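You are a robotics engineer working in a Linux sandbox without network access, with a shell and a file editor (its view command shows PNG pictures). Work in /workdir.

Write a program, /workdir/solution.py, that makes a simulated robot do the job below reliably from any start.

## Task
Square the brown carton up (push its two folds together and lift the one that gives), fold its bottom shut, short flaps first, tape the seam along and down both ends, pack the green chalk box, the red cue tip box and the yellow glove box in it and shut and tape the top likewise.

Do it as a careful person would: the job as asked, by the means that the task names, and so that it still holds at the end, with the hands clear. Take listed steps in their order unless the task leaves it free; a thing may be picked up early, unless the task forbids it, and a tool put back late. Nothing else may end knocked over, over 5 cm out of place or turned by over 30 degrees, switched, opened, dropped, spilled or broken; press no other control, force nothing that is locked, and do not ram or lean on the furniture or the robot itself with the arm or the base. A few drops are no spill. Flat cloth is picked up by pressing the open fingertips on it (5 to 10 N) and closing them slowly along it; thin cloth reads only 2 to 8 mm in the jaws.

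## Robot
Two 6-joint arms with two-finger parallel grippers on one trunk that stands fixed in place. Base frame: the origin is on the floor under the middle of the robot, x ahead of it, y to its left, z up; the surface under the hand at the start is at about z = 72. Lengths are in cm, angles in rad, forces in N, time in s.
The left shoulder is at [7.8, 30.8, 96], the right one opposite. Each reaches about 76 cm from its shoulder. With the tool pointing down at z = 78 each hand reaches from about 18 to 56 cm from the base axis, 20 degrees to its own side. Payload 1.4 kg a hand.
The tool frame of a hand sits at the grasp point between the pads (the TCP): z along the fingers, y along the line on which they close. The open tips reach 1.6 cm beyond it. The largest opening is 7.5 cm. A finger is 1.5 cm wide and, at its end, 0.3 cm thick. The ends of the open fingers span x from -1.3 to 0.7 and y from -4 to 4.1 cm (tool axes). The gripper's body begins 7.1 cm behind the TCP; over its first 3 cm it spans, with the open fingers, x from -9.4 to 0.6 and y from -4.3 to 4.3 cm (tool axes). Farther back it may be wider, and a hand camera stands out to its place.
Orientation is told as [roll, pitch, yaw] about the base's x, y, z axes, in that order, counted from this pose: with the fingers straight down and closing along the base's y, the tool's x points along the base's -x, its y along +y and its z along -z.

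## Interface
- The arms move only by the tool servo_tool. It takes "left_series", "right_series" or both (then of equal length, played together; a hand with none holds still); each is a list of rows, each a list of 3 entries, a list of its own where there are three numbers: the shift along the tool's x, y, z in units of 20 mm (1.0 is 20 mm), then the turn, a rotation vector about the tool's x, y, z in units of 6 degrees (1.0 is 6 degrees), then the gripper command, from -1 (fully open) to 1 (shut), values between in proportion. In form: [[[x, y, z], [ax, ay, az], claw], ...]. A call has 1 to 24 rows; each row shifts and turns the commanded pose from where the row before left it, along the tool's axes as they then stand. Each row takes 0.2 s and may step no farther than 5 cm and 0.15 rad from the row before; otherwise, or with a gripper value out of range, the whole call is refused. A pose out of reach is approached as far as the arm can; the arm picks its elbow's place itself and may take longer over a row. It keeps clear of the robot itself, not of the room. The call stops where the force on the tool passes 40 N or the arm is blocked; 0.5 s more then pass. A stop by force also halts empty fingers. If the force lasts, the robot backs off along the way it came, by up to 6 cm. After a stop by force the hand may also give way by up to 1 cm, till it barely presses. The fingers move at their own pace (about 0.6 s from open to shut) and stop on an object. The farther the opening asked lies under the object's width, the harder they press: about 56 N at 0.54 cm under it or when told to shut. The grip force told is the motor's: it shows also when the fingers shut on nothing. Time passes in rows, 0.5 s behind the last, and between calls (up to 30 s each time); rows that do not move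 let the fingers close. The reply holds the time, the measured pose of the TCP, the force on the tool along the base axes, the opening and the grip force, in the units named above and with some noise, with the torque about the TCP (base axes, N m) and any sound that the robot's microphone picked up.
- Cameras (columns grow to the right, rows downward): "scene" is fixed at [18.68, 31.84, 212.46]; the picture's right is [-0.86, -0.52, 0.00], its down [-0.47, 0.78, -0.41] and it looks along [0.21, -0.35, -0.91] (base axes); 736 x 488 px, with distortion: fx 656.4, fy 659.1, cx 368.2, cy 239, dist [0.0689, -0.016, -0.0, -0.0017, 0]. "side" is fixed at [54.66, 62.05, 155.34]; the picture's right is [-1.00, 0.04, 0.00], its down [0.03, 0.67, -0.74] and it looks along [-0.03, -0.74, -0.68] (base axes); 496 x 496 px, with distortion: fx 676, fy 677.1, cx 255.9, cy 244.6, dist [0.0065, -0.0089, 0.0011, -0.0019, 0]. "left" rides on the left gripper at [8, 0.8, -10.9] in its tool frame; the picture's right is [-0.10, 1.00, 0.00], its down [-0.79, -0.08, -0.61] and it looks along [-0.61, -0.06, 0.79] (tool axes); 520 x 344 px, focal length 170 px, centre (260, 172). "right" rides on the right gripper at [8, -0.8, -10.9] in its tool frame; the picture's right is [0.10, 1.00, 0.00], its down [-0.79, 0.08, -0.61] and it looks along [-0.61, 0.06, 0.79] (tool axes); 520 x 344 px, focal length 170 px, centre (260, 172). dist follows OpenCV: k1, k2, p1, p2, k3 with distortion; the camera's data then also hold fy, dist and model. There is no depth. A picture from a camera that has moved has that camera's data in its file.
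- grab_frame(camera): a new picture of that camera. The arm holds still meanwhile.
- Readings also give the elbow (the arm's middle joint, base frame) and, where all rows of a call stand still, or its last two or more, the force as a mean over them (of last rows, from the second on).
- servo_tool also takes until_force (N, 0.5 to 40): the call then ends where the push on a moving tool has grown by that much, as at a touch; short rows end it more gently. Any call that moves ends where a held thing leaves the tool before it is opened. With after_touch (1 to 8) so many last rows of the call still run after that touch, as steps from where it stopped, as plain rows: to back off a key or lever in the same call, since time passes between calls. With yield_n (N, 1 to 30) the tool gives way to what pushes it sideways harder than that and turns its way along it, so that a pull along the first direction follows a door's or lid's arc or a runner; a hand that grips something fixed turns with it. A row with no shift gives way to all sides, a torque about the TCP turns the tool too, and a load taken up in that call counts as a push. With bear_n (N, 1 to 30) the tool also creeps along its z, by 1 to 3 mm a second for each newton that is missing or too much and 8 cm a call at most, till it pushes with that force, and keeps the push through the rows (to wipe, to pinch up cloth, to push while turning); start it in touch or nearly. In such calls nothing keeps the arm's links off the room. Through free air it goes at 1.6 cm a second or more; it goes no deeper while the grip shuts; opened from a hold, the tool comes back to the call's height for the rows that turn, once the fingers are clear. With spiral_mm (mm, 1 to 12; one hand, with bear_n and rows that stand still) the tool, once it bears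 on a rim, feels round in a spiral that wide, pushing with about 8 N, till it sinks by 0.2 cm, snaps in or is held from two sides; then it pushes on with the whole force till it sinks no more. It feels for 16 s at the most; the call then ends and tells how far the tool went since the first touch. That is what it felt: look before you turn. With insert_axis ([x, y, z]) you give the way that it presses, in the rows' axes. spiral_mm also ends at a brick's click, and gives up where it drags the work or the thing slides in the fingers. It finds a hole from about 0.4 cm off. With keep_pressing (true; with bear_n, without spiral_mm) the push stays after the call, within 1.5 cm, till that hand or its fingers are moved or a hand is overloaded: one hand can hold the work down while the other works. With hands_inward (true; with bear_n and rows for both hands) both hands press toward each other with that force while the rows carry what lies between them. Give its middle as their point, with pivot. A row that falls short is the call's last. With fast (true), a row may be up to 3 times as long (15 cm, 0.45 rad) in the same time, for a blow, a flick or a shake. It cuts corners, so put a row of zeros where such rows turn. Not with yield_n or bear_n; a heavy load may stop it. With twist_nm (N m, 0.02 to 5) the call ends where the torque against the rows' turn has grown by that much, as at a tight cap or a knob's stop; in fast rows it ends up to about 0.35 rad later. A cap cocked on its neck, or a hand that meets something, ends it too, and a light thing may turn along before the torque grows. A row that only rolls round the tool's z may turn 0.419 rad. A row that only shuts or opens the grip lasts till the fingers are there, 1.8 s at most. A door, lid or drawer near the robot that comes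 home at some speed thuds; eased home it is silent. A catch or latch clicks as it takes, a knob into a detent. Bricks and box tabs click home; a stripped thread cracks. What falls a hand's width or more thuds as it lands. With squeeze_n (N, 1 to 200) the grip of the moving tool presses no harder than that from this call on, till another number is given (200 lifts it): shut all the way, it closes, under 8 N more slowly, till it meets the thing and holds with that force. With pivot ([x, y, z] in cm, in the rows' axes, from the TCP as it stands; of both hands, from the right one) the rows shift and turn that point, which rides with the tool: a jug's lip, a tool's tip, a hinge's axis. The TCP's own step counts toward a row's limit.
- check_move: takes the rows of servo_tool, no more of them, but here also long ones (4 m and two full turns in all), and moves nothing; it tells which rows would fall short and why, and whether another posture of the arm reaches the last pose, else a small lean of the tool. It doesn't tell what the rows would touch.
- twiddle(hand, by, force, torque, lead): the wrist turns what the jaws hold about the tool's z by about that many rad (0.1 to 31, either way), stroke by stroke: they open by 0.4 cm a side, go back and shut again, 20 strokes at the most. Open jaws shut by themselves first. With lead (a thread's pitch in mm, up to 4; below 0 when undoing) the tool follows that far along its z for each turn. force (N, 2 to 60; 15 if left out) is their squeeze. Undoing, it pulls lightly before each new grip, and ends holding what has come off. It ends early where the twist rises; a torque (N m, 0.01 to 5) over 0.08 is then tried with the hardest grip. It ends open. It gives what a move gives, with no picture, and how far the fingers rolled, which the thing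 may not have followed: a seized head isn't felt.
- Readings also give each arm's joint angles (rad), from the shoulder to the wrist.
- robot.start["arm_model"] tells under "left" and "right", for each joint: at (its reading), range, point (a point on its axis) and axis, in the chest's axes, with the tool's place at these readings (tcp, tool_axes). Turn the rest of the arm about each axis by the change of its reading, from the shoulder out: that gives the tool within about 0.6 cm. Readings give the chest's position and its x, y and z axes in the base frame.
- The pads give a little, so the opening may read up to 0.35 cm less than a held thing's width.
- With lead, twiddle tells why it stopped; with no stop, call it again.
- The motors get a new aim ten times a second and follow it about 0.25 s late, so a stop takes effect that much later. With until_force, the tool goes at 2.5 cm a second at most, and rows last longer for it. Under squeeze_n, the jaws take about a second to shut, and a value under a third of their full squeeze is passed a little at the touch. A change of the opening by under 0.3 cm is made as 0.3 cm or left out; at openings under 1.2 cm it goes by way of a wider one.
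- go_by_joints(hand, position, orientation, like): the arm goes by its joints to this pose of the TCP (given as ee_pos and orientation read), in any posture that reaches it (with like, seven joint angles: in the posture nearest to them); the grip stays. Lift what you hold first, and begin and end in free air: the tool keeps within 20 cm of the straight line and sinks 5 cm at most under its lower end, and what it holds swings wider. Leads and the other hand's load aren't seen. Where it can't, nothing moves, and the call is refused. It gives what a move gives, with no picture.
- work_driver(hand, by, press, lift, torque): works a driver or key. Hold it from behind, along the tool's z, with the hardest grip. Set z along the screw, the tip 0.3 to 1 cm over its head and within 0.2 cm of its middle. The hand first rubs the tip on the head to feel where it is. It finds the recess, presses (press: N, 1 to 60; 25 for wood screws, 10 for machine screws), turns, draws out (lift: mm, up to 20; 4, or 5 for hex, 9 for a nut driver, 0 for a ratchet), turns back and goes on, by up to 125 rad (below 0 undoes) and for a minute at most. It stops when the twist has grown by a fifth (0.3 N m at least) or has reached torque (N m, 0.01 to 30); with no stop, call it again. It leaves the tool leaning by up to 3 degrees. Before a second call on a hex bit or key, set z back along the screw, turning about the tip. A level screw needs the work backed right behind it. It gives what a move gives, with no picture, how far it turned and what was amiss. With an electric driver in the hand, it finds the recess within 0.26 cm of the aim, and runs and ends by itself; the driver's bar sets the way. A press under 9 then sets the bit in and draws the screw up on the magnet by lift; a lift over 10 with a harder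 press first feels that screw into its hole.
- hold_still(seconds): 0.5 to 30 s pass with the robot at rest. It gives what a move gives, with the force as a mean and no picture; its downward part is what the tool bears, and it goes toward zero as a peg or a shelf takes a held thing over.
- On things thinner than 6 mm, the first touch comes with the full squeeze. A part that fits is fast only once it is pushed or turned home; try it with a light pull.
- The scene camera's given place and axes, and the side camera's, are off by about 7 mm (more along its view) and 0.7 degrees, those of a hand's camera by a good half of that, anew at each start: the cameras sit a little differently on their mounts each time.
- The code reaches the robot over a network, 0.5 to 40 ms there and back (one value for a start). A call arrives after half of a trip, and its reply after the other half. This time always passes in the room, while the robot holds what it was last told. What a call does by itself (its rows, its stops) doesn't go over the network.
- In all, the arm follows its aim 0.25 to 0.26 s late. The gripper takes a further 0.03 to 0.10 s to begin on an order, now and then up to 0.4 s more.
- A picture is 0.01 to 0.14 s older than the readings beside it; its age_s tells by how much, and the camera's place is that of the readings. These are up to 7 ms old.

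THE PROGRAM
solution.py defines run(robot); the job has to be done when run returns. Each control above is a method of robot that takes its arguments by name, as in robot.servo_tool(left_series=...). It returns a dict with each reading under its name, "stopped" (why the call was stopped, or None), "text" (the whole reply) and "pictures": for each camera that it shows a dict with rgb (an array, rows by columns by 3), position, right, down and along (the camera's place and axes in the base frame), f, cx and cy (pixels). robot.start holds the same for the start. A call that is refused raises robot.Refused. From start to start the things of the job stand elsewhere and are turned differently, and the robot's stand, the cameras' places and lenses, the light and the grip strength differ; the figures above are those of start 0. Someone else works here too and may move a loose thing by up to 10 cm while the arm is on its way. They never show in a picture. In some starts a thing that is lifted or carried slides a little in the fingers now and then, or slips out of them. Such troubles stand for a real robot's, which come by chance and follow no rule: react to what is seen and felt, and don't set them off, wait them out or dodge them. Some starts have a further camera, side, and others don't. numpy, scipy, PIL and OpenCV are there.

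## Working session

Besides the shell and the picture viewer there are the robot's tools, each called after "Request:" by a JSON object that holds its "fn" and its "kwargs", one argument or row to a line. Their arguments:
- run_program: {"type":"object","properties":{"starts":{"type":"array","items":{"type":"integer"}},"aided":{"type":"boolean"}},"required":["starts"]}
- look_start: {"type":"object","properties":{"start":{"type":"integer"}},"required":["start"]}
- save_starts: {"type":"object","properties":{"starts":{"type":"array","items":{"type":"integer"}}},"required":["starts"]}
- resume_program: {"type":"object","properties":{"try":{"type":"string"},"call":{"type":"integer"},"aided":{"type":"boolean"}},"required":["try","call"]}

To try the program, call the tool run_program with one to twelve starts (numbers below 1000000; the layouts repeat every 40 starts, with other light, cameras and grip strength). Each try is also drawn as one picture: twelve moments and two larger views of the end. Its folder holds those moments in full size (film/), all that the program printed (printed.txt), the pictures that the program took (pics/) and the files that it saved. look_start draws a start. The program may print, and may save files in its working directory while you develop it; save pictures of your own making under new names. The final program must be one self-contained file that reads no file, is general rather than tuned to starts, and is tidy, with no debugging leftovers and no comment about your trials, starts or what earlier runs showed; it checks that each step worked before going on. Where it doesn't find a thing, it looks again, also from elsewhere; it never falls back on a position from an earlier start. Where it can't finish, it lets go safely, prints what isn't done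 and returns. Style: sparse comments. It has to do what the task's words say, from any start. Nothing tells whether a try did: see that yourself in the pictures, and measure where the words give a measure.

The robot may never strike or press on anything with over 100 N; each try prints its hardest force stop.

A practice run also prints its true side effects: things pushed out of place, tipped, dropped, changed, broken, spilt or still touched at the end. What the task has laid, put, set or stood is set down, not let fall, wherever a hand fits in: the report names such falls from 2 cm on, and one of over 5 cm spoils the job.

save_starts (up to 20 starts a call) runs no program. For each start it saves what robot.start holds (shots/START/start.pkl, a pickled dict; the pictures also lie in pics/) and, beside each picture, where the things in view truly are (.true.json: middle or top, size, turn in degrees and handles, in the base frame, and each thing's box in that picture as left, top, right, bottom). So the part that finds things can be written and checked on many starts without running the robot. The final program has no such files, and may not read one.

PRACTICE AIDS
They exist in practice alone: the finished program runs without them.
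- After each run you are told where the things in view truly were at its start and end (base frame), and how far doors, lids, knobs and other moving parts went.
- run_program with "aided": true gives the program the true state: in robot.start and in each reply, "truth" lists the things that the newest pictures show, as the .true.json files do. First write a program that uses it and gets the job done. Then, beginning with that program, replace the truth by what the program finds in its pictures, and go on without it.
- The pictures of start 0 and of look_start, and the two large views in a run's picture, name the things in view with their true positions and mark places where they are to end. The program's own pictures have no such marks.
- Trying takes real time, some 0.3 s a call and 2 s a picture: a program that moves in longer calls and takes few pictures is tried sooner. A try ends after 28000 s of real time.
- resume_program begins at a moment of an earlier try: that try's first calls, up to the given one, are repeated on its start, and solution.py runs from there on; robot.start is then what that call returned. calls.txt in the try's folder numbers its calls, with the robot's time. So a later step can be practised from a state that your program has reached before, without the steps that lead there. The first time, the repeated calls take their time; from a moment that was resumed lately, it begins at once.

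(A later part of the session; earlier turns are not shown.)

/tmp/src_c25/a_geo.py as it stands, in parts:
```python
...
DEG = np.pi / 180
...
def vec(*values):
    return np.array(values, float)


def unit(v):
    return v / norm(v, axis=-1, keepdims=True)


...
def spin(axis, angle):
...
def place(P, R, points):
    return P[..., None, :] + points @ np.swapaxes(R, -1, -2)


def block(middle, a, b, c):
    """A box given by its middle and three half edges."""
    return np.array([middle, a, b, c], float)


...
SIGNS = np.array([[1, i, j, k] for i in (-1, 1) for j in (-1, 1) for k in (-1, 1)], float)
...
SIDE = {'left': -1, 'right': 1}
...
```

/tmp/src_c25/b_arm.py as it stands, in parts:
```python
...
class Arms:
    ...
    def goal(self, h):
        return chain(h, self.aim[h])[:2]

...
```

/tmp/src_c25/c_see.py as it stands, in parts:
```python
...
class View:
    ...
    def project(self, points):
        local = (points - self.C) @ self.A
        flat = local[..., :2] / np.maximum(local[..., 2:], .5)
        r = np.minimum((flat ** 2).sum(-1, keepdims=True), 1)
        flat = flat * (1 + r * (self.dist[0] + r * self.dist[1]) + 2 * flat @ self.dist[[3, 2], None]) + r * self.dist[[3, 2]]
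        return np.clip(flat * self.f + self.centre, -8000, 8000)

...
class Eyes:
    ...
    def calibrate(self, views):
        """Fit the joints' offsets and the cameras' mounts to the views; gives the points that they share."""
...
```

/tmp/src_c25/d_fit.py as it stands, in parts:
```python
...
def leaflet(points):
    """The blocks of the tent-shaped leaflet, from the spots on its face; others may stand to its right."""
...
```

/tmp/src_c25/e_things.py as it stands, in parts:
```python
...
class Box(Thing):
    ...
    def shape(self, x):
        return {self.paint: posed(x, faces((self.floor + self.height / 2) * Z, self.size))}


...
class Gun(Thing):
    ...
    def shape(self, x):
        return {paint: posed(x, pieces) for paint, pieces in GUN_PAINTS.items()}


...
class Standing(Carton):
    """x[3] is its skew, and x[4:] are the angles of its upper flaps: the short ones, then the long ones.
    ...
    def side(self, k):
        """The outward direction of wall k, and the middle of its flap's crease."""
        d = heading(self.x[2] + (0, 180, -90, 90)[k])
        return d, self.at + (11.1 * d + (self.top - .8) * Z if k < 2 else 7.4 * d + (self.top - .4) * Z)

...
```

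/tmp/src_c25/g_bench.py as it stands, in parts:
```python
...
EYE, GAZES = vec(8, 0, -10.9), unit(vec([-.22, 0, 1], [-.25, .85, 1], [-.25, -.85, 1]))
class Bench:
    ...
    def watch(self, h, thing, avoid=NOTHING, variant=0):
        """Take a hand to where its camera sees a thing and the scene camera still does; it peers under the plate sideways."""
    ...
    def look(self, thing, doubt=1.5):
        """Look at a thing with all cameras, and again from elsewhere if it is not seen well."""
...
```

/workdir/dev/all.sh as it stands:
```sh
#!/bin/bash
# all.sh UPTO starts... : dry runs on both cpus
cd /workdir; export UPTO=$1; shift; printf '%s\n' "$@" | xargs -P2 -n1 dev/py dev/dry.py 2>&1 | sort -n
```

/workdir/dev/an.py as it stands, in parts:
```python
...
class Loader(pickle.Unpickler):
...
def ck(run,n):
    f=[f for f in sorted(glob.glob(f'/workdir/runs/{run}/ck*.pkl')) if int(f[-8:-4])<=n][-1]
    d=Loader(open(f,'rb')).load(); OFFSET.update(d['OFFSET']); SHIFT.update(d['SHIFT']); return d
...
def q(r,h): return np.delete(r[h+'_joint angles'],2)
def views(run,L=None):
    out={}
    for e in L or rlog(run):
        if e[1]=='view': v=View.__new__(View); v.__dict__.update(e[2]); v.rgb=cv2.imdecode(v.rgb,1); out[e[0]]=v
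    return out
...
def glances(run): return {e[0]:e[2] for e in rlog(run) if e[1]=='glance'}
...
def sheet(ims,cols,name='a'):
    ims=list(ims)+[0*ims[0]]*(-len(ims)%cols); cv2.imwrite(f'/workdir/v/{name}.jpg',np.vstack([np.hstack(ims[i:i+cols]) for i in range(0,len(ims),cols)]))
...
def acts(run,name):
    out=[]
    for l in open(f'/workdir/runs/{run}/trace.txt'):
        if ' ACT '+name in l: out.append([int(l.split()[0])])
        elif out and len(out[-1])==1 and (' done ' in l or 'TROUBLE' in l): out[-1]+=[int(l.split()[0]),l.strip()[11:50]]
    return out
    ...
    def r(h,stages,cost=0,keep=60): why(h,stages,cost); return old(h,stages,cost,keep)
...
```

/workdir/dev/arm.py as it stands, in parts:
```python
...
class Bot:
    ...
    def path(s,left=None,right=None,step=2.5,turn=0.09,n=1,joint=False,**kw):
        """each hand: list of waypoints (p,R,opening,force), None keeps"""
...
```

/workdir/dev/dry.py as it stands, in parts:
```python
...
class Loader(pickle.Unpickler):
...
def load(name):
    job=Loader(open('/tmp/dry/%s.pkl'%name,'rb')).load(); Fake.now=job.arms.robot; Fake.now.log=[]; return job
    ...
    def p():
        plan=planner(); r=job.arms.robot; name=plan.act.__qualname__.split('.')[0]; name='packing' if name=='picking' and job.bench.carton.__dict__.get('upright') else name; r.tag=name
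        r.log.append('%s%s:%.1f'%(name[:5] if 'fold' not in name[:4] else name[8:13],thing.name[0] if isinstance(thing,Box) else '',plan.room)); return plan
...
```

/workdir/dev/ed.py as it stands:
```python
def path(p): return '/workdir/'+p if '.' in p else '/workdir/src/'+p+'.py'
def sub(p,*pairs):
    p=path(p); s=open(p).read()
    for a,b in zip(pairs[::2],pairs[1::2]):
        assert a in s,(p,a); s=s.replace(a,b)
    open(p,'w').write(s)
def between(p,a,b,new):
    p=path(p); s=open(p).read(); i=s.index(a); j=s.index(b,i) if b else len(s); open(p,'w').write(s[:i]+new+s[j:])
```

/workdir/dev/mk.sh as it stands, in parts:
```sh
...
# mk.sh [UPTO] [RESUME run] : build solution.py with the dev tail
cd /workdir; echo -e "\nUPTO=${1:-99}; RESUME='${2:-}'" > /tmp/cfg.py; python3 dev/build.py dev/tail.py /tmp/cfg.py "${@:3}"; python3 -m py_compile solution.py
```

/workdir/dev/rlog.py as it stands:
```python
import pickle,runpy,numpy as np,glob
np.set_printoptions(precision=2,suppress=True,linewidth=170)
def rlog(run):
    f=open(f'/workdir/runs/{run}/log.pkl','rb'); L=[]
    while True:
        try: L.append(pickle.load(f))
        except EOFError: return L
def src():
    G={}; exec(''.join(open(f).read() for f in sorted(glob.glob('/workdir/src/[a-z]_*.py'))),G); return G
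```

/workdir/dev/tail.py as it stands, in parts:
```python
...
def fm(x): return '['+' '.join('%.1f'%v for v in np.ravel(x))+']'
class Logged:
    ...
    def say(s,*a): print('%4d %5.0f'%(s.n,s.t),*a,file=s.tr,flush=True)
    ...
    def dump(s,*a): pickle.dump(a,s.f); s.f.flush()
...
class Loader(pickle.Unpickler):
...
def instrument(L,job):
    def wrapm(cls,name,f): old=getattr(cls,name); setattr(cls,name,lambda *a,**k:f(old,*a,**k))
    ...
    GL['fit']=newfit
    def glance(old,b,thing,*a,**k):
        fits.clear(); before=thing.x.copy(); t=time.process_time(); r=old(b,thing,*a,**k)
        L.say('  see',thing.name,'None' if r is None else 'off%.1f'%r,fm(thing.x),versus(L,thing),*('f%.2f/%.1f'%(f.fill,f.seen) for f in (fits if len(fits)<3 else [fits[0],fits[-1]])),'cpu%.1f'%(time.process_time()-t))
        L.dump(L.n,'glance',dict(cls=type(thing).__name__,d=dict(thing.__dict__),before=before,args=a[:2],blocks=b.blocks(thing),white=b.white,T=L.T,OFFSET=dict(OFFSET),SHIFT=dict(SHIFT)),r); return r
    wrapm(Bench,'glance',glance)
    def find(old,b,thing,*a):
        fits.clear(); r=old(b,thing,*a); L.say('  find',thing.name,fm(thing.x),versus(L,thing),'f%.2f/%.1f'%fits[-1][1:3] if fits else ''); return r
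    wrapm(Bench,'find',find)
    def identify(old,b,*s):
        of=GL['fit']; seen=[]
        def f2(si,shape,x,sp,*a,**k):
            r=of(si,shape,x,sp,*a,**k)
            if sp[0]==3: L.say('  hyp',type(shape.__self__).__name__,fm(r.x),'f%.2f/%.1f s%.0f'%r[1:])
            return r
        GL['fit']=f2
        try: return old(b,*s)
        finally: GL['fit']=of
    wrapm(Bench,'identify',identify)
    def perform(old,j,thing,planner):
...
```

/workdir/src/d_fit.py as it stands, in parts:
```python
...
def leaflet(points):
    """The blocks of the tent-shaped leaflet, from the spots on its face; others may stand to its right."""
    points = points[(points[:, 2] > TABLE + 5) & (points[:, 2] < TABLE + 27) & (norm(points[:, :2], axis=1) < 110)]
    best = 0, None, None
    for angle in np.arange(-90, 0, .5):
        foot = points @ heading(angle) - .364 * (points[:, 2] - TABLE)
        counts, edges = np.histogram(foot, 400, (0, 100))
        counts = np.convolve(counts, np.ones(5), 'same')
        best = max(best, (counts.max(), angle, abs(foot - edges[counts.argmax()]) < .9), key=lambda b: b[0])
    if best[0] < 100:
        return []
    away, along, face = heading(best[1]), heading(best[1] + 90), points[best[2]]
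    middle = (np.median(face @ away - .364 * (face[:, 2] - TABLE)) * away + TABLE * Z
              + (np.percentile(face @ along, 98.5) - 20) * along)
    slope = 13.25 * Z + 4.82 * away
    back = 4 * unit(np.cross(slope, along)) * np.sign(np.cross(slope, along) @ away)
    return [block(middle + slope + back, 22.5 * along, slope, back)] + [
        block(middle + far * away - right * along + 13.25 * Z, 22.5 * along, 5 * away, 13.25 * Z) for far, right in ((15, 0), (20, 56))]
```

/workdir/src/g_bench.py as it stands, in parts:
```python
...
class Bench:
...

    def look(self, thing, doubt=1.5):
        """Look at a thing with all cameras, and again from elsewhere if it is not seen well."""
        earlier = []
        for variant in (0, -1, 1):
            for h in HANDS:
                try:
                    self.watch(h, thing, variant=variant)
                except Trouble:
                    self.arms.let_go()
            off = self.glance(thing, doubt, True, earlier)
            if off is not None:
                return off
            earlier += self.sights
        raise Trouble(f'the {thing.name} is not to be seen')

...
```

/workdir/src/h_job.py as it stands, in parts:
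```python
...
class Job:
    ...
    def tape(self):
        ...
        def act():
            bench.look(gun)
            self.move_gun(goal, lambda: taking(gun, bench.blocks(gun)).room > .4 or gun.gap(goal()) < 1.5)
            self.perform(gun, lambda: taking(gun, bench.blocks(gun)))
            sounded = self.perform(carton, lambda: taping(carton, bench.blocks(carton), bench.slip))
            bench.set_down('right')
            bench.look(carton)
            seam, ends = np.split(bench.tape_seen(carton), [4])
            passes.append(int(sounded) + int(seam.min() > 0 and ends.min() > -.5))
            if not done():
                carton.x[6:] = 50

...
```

```bash
cd /workdir && grep -n -i "leaflet\|tent\|364" dev/dry.py src/*.py | cut -c1-260; cat > /tmp/q17.py <<'EOF'
from an import *
P={}
for d in sorted(glob.glob('runs/11[69]_start*')):
    run=os.path.basename(d)
    g=glances(run); j=ck(run,0)['job']; e=j.bench.eyes; V=list(views(run).values())[:23]; pts=e.calibrate(V)
    o=[v['T']['carton leaflet'] for n,v in sorted(g.items()) if 'carton leaflet' in v['T']][0]
    c=vec(*o['centre'][:2],72); R=spin(2,o['yaw']*DEG); p=(pts-c)@R; p=p[(abs(p[:,0])<25)&(abs(p[:,1]+9.65-.6*p[:,2])<2)&(p[:,2]>2)]
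    print(run[-3:],len(p),np.linalg.lstsq(np.c_[p[:,2],p[:,0],p[:,0]*0+1],p[:,1])[0],end='; '); P[run]=pts,c,R
pickle.dump(P,open('/tmp/pts.pkl','wb'))
EOF
dev/py /tmp/q17.py 2>&1 | grep -v Warn
```

```text
dev/dry.py:41:    def persistent_id(s,o):
dev/dry.py:44:    def persistent_load(s,k): return globals()[k]
dev/dry.py:59:    b.corner,away=edges[r.n]; L=T.get('carton leaflet'); tent=[]
dev/dry.py:63:        tent=[block(mid+slope+back,23*al,slope,back),block(mid+15*w+13.25*Z,23*al,5*w,13.25*Z),block(mid+20*w-56*al+13.25*Z,23*al,5*w,13.25*Z)]
dev/dry.py:64:    b.furnish(away,tent); b.loose=[b.carton,b.gun,*b.boxes]; b.fence()
src/d_fit.py:166:def leaflet(points):
src/d_fit.py:167:    """The blocks of the tent-shaped leaflet, from the spots on its face; others may stand to its right."""
src/d_fit.py:171:        foot = points @ heading(angle) - .364 * (points[:, 2] - TABLE)
src/d_fit.py:178:    middle = (np.median(face @ away - .364 * (face[:, 2] - TABLE)) * away + TABLE * Z
src/g_bench.py:81:        self.furnish(away, leaflet(points))
src/g_bench.py:90:    def furnish(self, away, tent):
src/g_bench.py:91:        """Beyond the table's left edge there is a rail, and at its back the leaflet."""
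src/g_bench.py:95:            tent or [block(self.corner + 50 * away + 40 * along, 12 * away, 30 * along, 27 * Z)])
142 2186 [  0.58  -0.01 -10.21]; 143 2727 [  0.58  -0.02 -10.32]; 144 3300 [ 0.58 -0.01 -9.77]; 145 2047 [ 0.58 -0.   -9.74]; 146 3104 [ 0.58 -0.   -9.75]; 147 2514 [ 0.59  0.   -9.87]; 150 2278 [ 0.6  0.  -9.8]; 155 2523 [  0.58  -0.01 -10.31]; 172 1913 [ 0.58 -0.01 -9.58]; 173 3503 [  0.58  -0.01 -10.17]; 174 1312 [  0.59  -0.01 -10.31]; 188 3448 [ 0.57 -0.01 -9.72]; 189 2365 [ 0.59  0.01 -9.59]; 190 3138 [ 0.6   0.   -9.59]; 191 3819 [ 0.59 -0.01 -9.86]; 192 2630 [ 0.59  0.   -9.86]; 193 1869 [  0.58  -0.01 -10.4 ]; 194 1894 [ 0.58 -0.01 -9.46]; 195 3309 [ 0.58 -0.01 -9.9 ]; 196 948 [ 0.58 -0.01 -9.85]; 197 2788 [  0.59   0.   -10.34]; 214 2192 [  0.59  -0.01 -10.16]; 
```

```bash
cd /workdir && sed -n 59,63p dev/dry.py && cat > /tmp/e5.py <<'EOF'
from ed import *
sub('d_fit', ".364 *", ".58 *", "4.82 * away", "7.65 * away",
"""        block(middle + far * away - right * along + 13.25 * Z, 22.5 * along, 5 * away, 13.25 * Z) for far, right in ((15, 0), (20, 56))]""",
"""        block(middle + (15 + deep) * away - right * along + 13.25 * Z, 22.5 * along, deep * away, 13.25 * Z)
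        for deep, right in ((2.5, 0), (5, 56))]""")
sub('dev/dry.py', "4.82", "7.65", "block(mid+15*w+13.25*Z,23*al,5*w,13.25*Z)", "block(mid+17.5*w+13.25*Z,23*al,2.5*w,13.25*Z)")
EOF
dev/py /tmp/e5.py; dev/py -c "
from an import *
for run,(pts,c,R) in pickle.load(open('/tmp/pts.pkl','rb')).items():
    b=leaflet(pts)[0]; q=(SIGNS@b-c)@R; print(run[-3:],q[abs(q[:,2])<1][:,:2].round(1).ravel(),end=' ')
"
```

```text
    b.corner,away=edges[r.n]; L=T.get('carton leaflet'); tent=[]
    L=L or dict(yaw=-135,centre=b.corner+57*away+38*np.cross(away,Z))
    if L:
        w=heading(L['yaw']+90); al=np.cross(Z,w); mid=vec(*L['centre'][:2],TABLE)-9.64*w; slope=13.25*Z+4.82*w; back=4*unit(np.cross(slope,al)); back*=np.sign(back@w)
        tent=[block(mid+slope+back,23*al,slope,back),block(mid+15*w+13.25*Z,23*al,5*w,13.25*Z),block(mid+20*w-56*al+13.25*Z,23*al,5*w,13.25*Z)]
142 [ 22.4 -10.4 -22.6 -10. ] 143 [ 23.6 -10.9 -21.4  -9.7] 144 [ 23.1 -10.4 -21.8  -9.2] 145 [ 22.8 -10.  -22.2  -9.6] 146 [ 23.   -9.9 -22.   -9.5] 147 [ 22.8  -9.9 -22.2  -9.6] 150 [ 23.   -9.3 -22.   -9.7] 155 [ 22.9 -10.7 -22.1  -9.9] 172 [ 23.   -9.7 -22.   -9.3] 173 [ 22.9 -10.3 -22.1  -9.9] 174 [ 22.6 -10.3 -22.4  -9.9] 188 [ 22.9 -10.3 -22.1  -9.5] 189 [ 22.9  -9.1 -22.1  -9.9] 190 [ 23.3  -9.3 -21.7  -9.3] 191 [ 22.8 -10.  -22.2  -9.6] 192 [ 23.   -9.5 -22.   -9.9] 193 [ 23.1 -10.8 -21.9 -10. ] 194 [ 22.4  -9.6 -22.6  -9.2] 195 [ 23.6 -10.1 -21.4  -9.7] 196 [ 23.5 -10.1 -21.5  -9.7] 197 [ 23.2 -10.2 -21.8 -10.2] 214 [ 22.8 -10.  -22.2 -10. ] 
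```

```bash
cd /workdir && cp -r src /tmp/src_c26a && (time dev/all.sh 99 $(seq 0 39)) > /tmp/all.txt 2>&1; cut -c1-200 /tmp/all.txt | tail -50
```

```text
Still running in the background as job /tmp/bash_jobs.1000/87ea7d095c0c (pid 13322).
```

```bash
cd /workdir && cat dev/tps.py | cut -c1-250; dev/py dev/tps.py 119_start1 119_start2; python3 -c "
from PIL import Image; print(Image.open('v/a.jpg').size)"
```

```text
"""tps.py run-prefix…: pictures after every taping"""
from an import *
import glob
ims=[]
for run in sorted(r.split('/')[-1] for a in sys.argv[1:] for r in glob.glob(f'/workdir/runs/{a}*')):
    A=acts(run,'taping'); L=rlog(run) if A else 0
    for a in A:
        V=views(run,L); G_=[(e[0],e[2]) for e in L if e[1]=='glance' and e[0]>a[1] and e[2]['cls']=='Standing']
        if not G_: continue
        m,g=G_[0]; c=Standing(g['d']['x'],g['d'].get('upright',False)); p=c.at+(c.top-2)*Z
        for k in sorted(k for k in V if k<=m)[-3:]:
            v=V[k]; im=crop(v.rgb[...,::-1],v,p,15,1,210); cv2.putText(im,run[9:]+('T' if c.upright else 'B'),(4,14),0,.5,(0,255,0),1); ims.append(im)
sheet(ims,9)
(1890, 1680)
```

View /workdir/v/a.jpg

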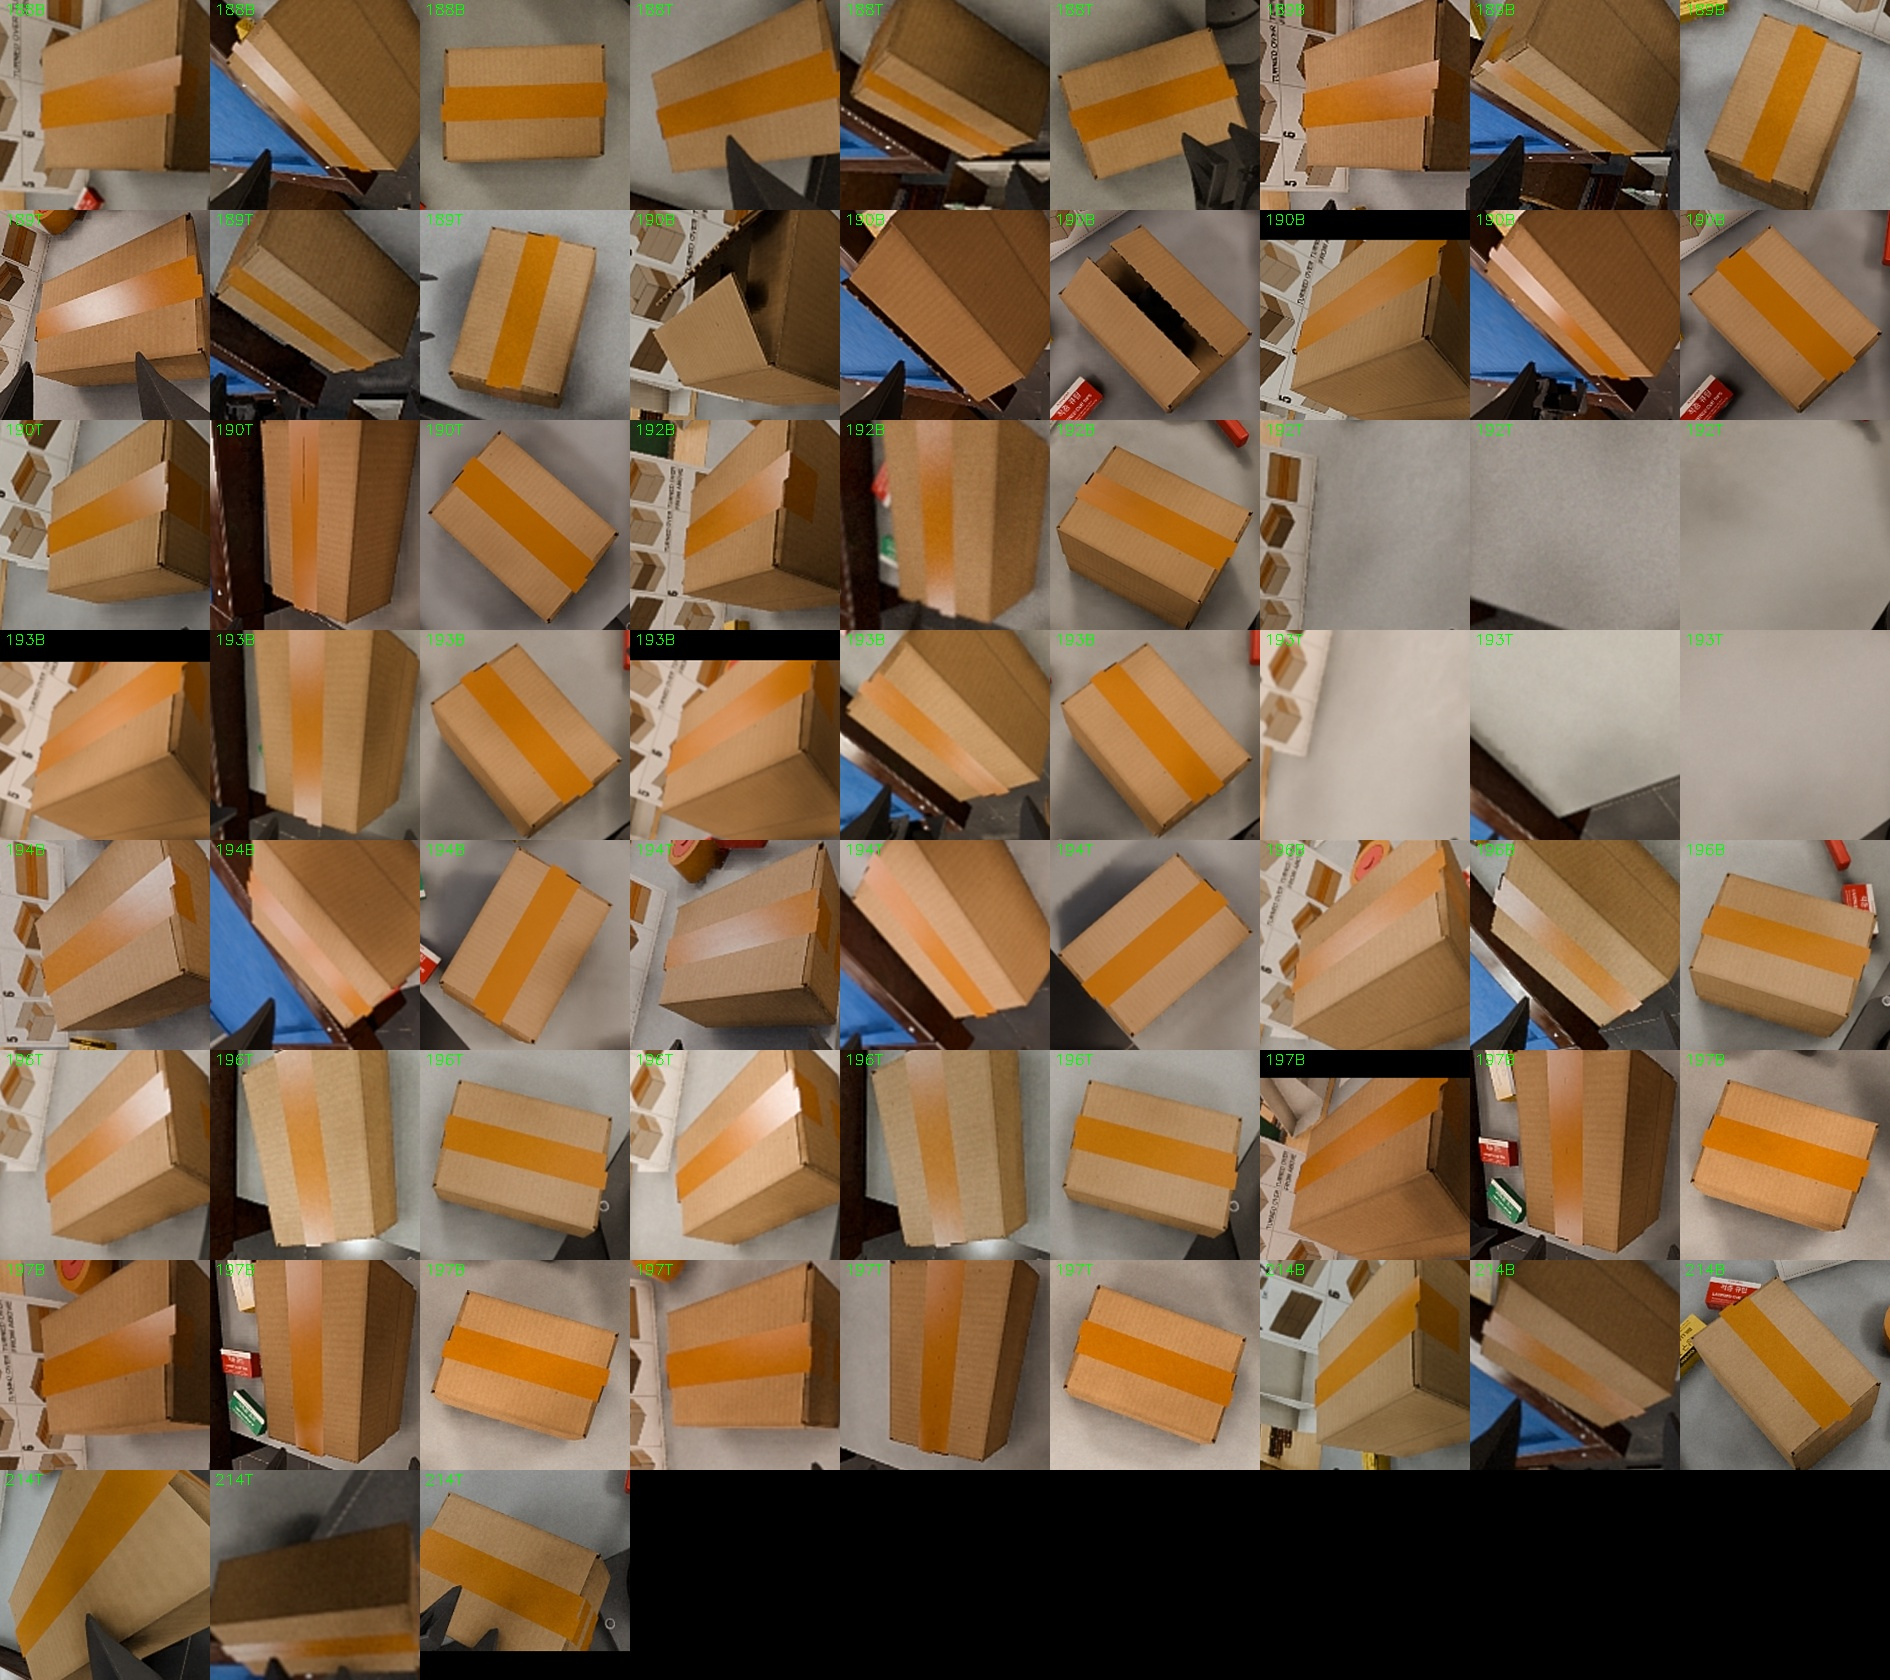

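```bash
cd /workdir && cat > dev/ends.py <<'EOF'
"""ends.py run-prefix…: both end walls, rectified, after bottom taping (upright carton) and after top taping"""
from an import *
rows=[]
for run in sorted(r.split('/')[-1] for a in sys.argv[1:] for r in glob.glob(f'/workdir/runs/{a}*')):
    A=acts(run,'taping')
    if not A: continue
    L=rlog(run); V=views(run,L); G_=[(e[0],e[2]) for e in L if e[1]=='glance' and e[2]['cls']=='Standing' and e[3] is not None and e[2]['d'].get('upright')]
    if not G_: continue
    tops=[a for a in A if a[0]>G_[0][0]]; row=[]
    if not tops: continue
    spans=[[(m,g,range(m-2,m+1)) for m,g in G_ if m<tops[0][0]],[(m,g,range(m-2,99999)) for m,g in G_ if m>tops[-1][1]][:1]]
    for span in spans:
        for sgn in (1,-1):
            best=(-9,None)
            for m,g,ks in span:
                c=Standing(g['d']['x'],True); u,w=c.side(0)[0],c.side(2)[0]; p=c.at+5.2*Z+11.4*sgn*u
                for k in V:
                    if k in ks:
                        v=V[k]; s,t=np.meshgrid(np.linspace(-9,9,144),np.linspace(6.5,-6.5,104)); px=v.project(p+s[...,None]*w*sgn+t[...,None]*Z)
                        ok=((px>0)&(px<v.rgb.shape[1::-1])).all(-1).mean()*(((p-v.C)@v.A[:,2])>0)
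                        im=cv2.remap(v.rgb[...,::-1],np.float32(px),None,1); br=(im[...,2]>1.25*im[...,0]+3).mean()
                        q=unit(v.C-p)@u*sgn*v.f[0]/norm(v.C-p)*ok**3*br
                        if q>best[0]: best=q,im
            im=best[1] if best[0]>0 else np.zeros((104,144,3),np.uint8); im=np.uint8(np.clip(im*(140/max(np.median(im[...,2]),20)),0,255))
            cv2.putText(im,run[9:]+'BT'[span is spans[1]]+'NF'[sgn<0],(2,12),0,.4,(0,255,0),1); row.append(im)
    rows+=row
sheet(rows,12)
EOF
dev/py dev/ends.py 116 119; cut -c1-200 /tmp/all.txt | tail -50
```

```text
0 ok t925 pics156 cpu67  
1 ok t994 pics198 cpu75  
2 ok t978 pics180 cpu53  
3 ok t1022 pics180 cpu62  
4 ok t971 pics177 cpu59  
5 ok t982 pics183 cpu45  
6 ok t957 pics171 cpu59  
7 ok t1007 pics183 cpu58  {'squaring rguard': -0.4}
8 ok t958 pics186 cpu65  
9 ok t1028 pics189 cpu73  
10 ok t958 pics174 cpu42  
11 ok t987 pics177 cpu46  
12 ok t987 pics180 cpu65  
13 ok t1014 pics186 cpu56  
14 ok t1210 pics258 cpu133  
15 ok t1114 pics222 cpu89 takin:-0.3 
16 ok t1006 pics183 cpu46  
17 ok t985 pics183 cpu48  
18 ok t1004 pics177 cpu51  
19 ok t922 pics168 cpu43  
20 ok t942 pics183 cpu47  
21 ok t984 pics180 cpu49  
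22 ok t1157 pics246 cpu74  {'sliding rguard': -0.5}
23 ok t909 pics171 cpu72  
24 ok t946 pics171 cpu54  
25 ok t996 pics177 cpu49  
26 ok t924 pics171 cpu69  
27 ok t986 pics174 cpu87  
28 ok t1050 pics207 cpu107  
29 ok t962 pics177 cpu62  
30 ok t1189 pics240 cpu85  
31 ok t925 pics171 cpu59  
32 ok t906 pics165 cpu43  
33 ok t960 pics177 cpu74  
34 ok t1105 pics216 cpu105  
35 ok t1078 pics204 cpu76  
36 ok t1012 pics195 cpu85  
37 ok t892 pics159 cpu74  
38 ok t966 pics174 cpu172  
39 ok t924 pics171 cpu61  

real	23m49.649s
user	43m33.475s
sys	0m47.005s
```

View /workdir/v/a.jpg

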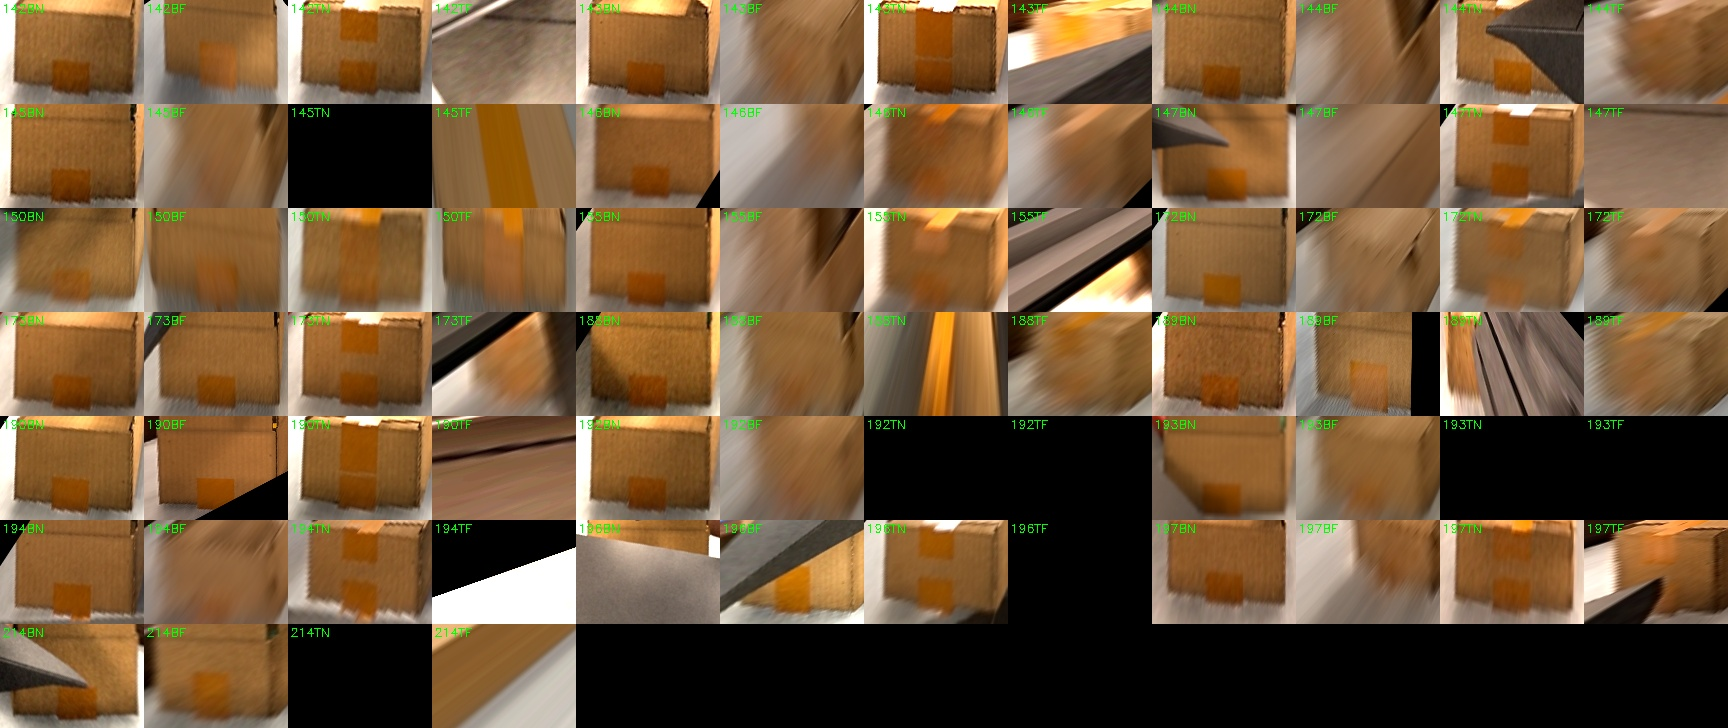

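```bash
cd /workdir && grep -n "^SIDE\|SIDE =" src/a_geo.py; cat > /tmp/e6.py <<'EOF'
from ed import *
sub('g_bench', '''    def look(self, thing, doubt=1.5):
        """Look at a thing with all cameras, and again from elsewhere if it is not seen well."""
''', '''    def look(self, thing, doubt=1.5, endways=0):
        """Look at a thing with all cameras, and again from elsewhere if it is not seen well."""
''', "self.watch(h, thing, variant=variant)", "self.watch(h, thing, variant=variant + endways * SIDE[h])")
sub('h_job', "            bench.look(carton)\n            seam, ends", "            bench.look(carton, endways=1.4)\n            seam, ends")
sub('dev/tail.py', "    wrapm(Bench,'find',find)\n", """    wrapm(Bench,'find',find)
    def tape_seen(old,b,c): r=old(b,c); L.say('  tape',fm(r)); return r
    wrapm(Bench,'tape_seen',tape_seen)
""")
EOF
dev/py /tmp/e6.py; grep -n "look" dev/dry.py | cut -c1-200; cat > /tmp/q18.py <<'EOF'
from dry import *
for n in range(0,40,3):
  for st in (5,11):
    job=load('%d_%d'%(n,st)); b=job.bench; c=b.carton; u=c.side(0)[0]; out=[]
    for h,s in (('left',1),('right',-1)):
        b.watch(h,c,variant=1.4*SIDE[h]); eye=place(*job.arms.goal(h),EYE[None])[0]; spot=c.at+(c.top-1.8)*Z+11.4*s*u; out.append('%.2f'%(unit(eye-spot)@u*s))
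    print(n,*out,end=' | ')
EOF
dev/py /tmp/q18.py
```

```text
146:SIDE = {'left': -1, 'right': 1}
67:def identify(b,*s): b.loose[b.loose.index(b.carton)]=b.carton=s[0]; b.look(b.carton)
0 0.79 -0.12 | 0 0.69 -0.10 | 3 0.79 -0.11 | 3 0.71 -0.10 | 6 0.84 0.17 | 6 0.73 0.33 | 9 0.62 0.04 | 9 0.52 0.09 | 12 0.62 0.10 | 12 0.53 0.09 | 15 0.62 -0.12 | 15 0.53 0.04 | 18 0.82 0.10 | 18 0.71 0.09 | 21 0.81 0.02 | 21 0.70 0.02 | 24 0.62 0.10 | 24 0.53 0.09 | 27 0.80 -0.09 | 27 0.53 0.09 | 30 0.60 0.14 | 30 0.53 0.09 | 33 0.62 -0.11 | 33 0.52 0.09 | 36 0.62 -0.05 | 36 0.53 -0.04 | 39 0.62 -0.11 | 39 0.52 -0.10 | 
```

```bash
cd /workdir && ls src && wc -l src/* && diff -r /tmp/src_c26a src | head -80; cat /tmp/q18.py
```

```text
a_geo.py
b_arm.py
c_see.py
d_fit.py
e_things.py
f_steps.py
g_bench.py
h_job.py
   346 src/a_geo.py
   272 src/b_arm.py
   131 src/c_see.py
   185 src/d_fit.py
   205 src/e_things.py
   783 src/f_steps.py
   237 src/g_bench.py
   539 src/h_job.py
  2698 total
diff -r /tmp/src_c26a/g_bench.py src/g_bench.py
195c195
<     def look(self, thing, doubt=1.5):
---
>     def look(self, thing, doubt=1.5, endways=0):
201c201
<                     self.watch(h, thing, variant=variant)
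---
>                     self.watch(h, thing, variant=variant + endways * SIDE[h])
diff -r /tmp/src_c26a/h_job.py src/h_job.py
408c408
<             bench.look(carton)
---
>             bench.look(carton, endways=1.4)
from dry import *
for n in range(0,40,3):
  for st in (5,11):
    job=load('%d_%d'%(n,st)); b=job.bench; c=b.carton; u=c.side(0)[0]; out=[]
    for h,s in (('left',1),('right',-1)):
        b.watch(h,c,variant=1.4*SIDE[h]); eye=place(*job.arms.goal(h),EYE[None])[0]; spot=c.at+(c.top-1.8)*Z+11.4*s*u; out.append('%.2f'%(unit(eye-spot)@u*s))
    print(n,*out,end=' | ')
```

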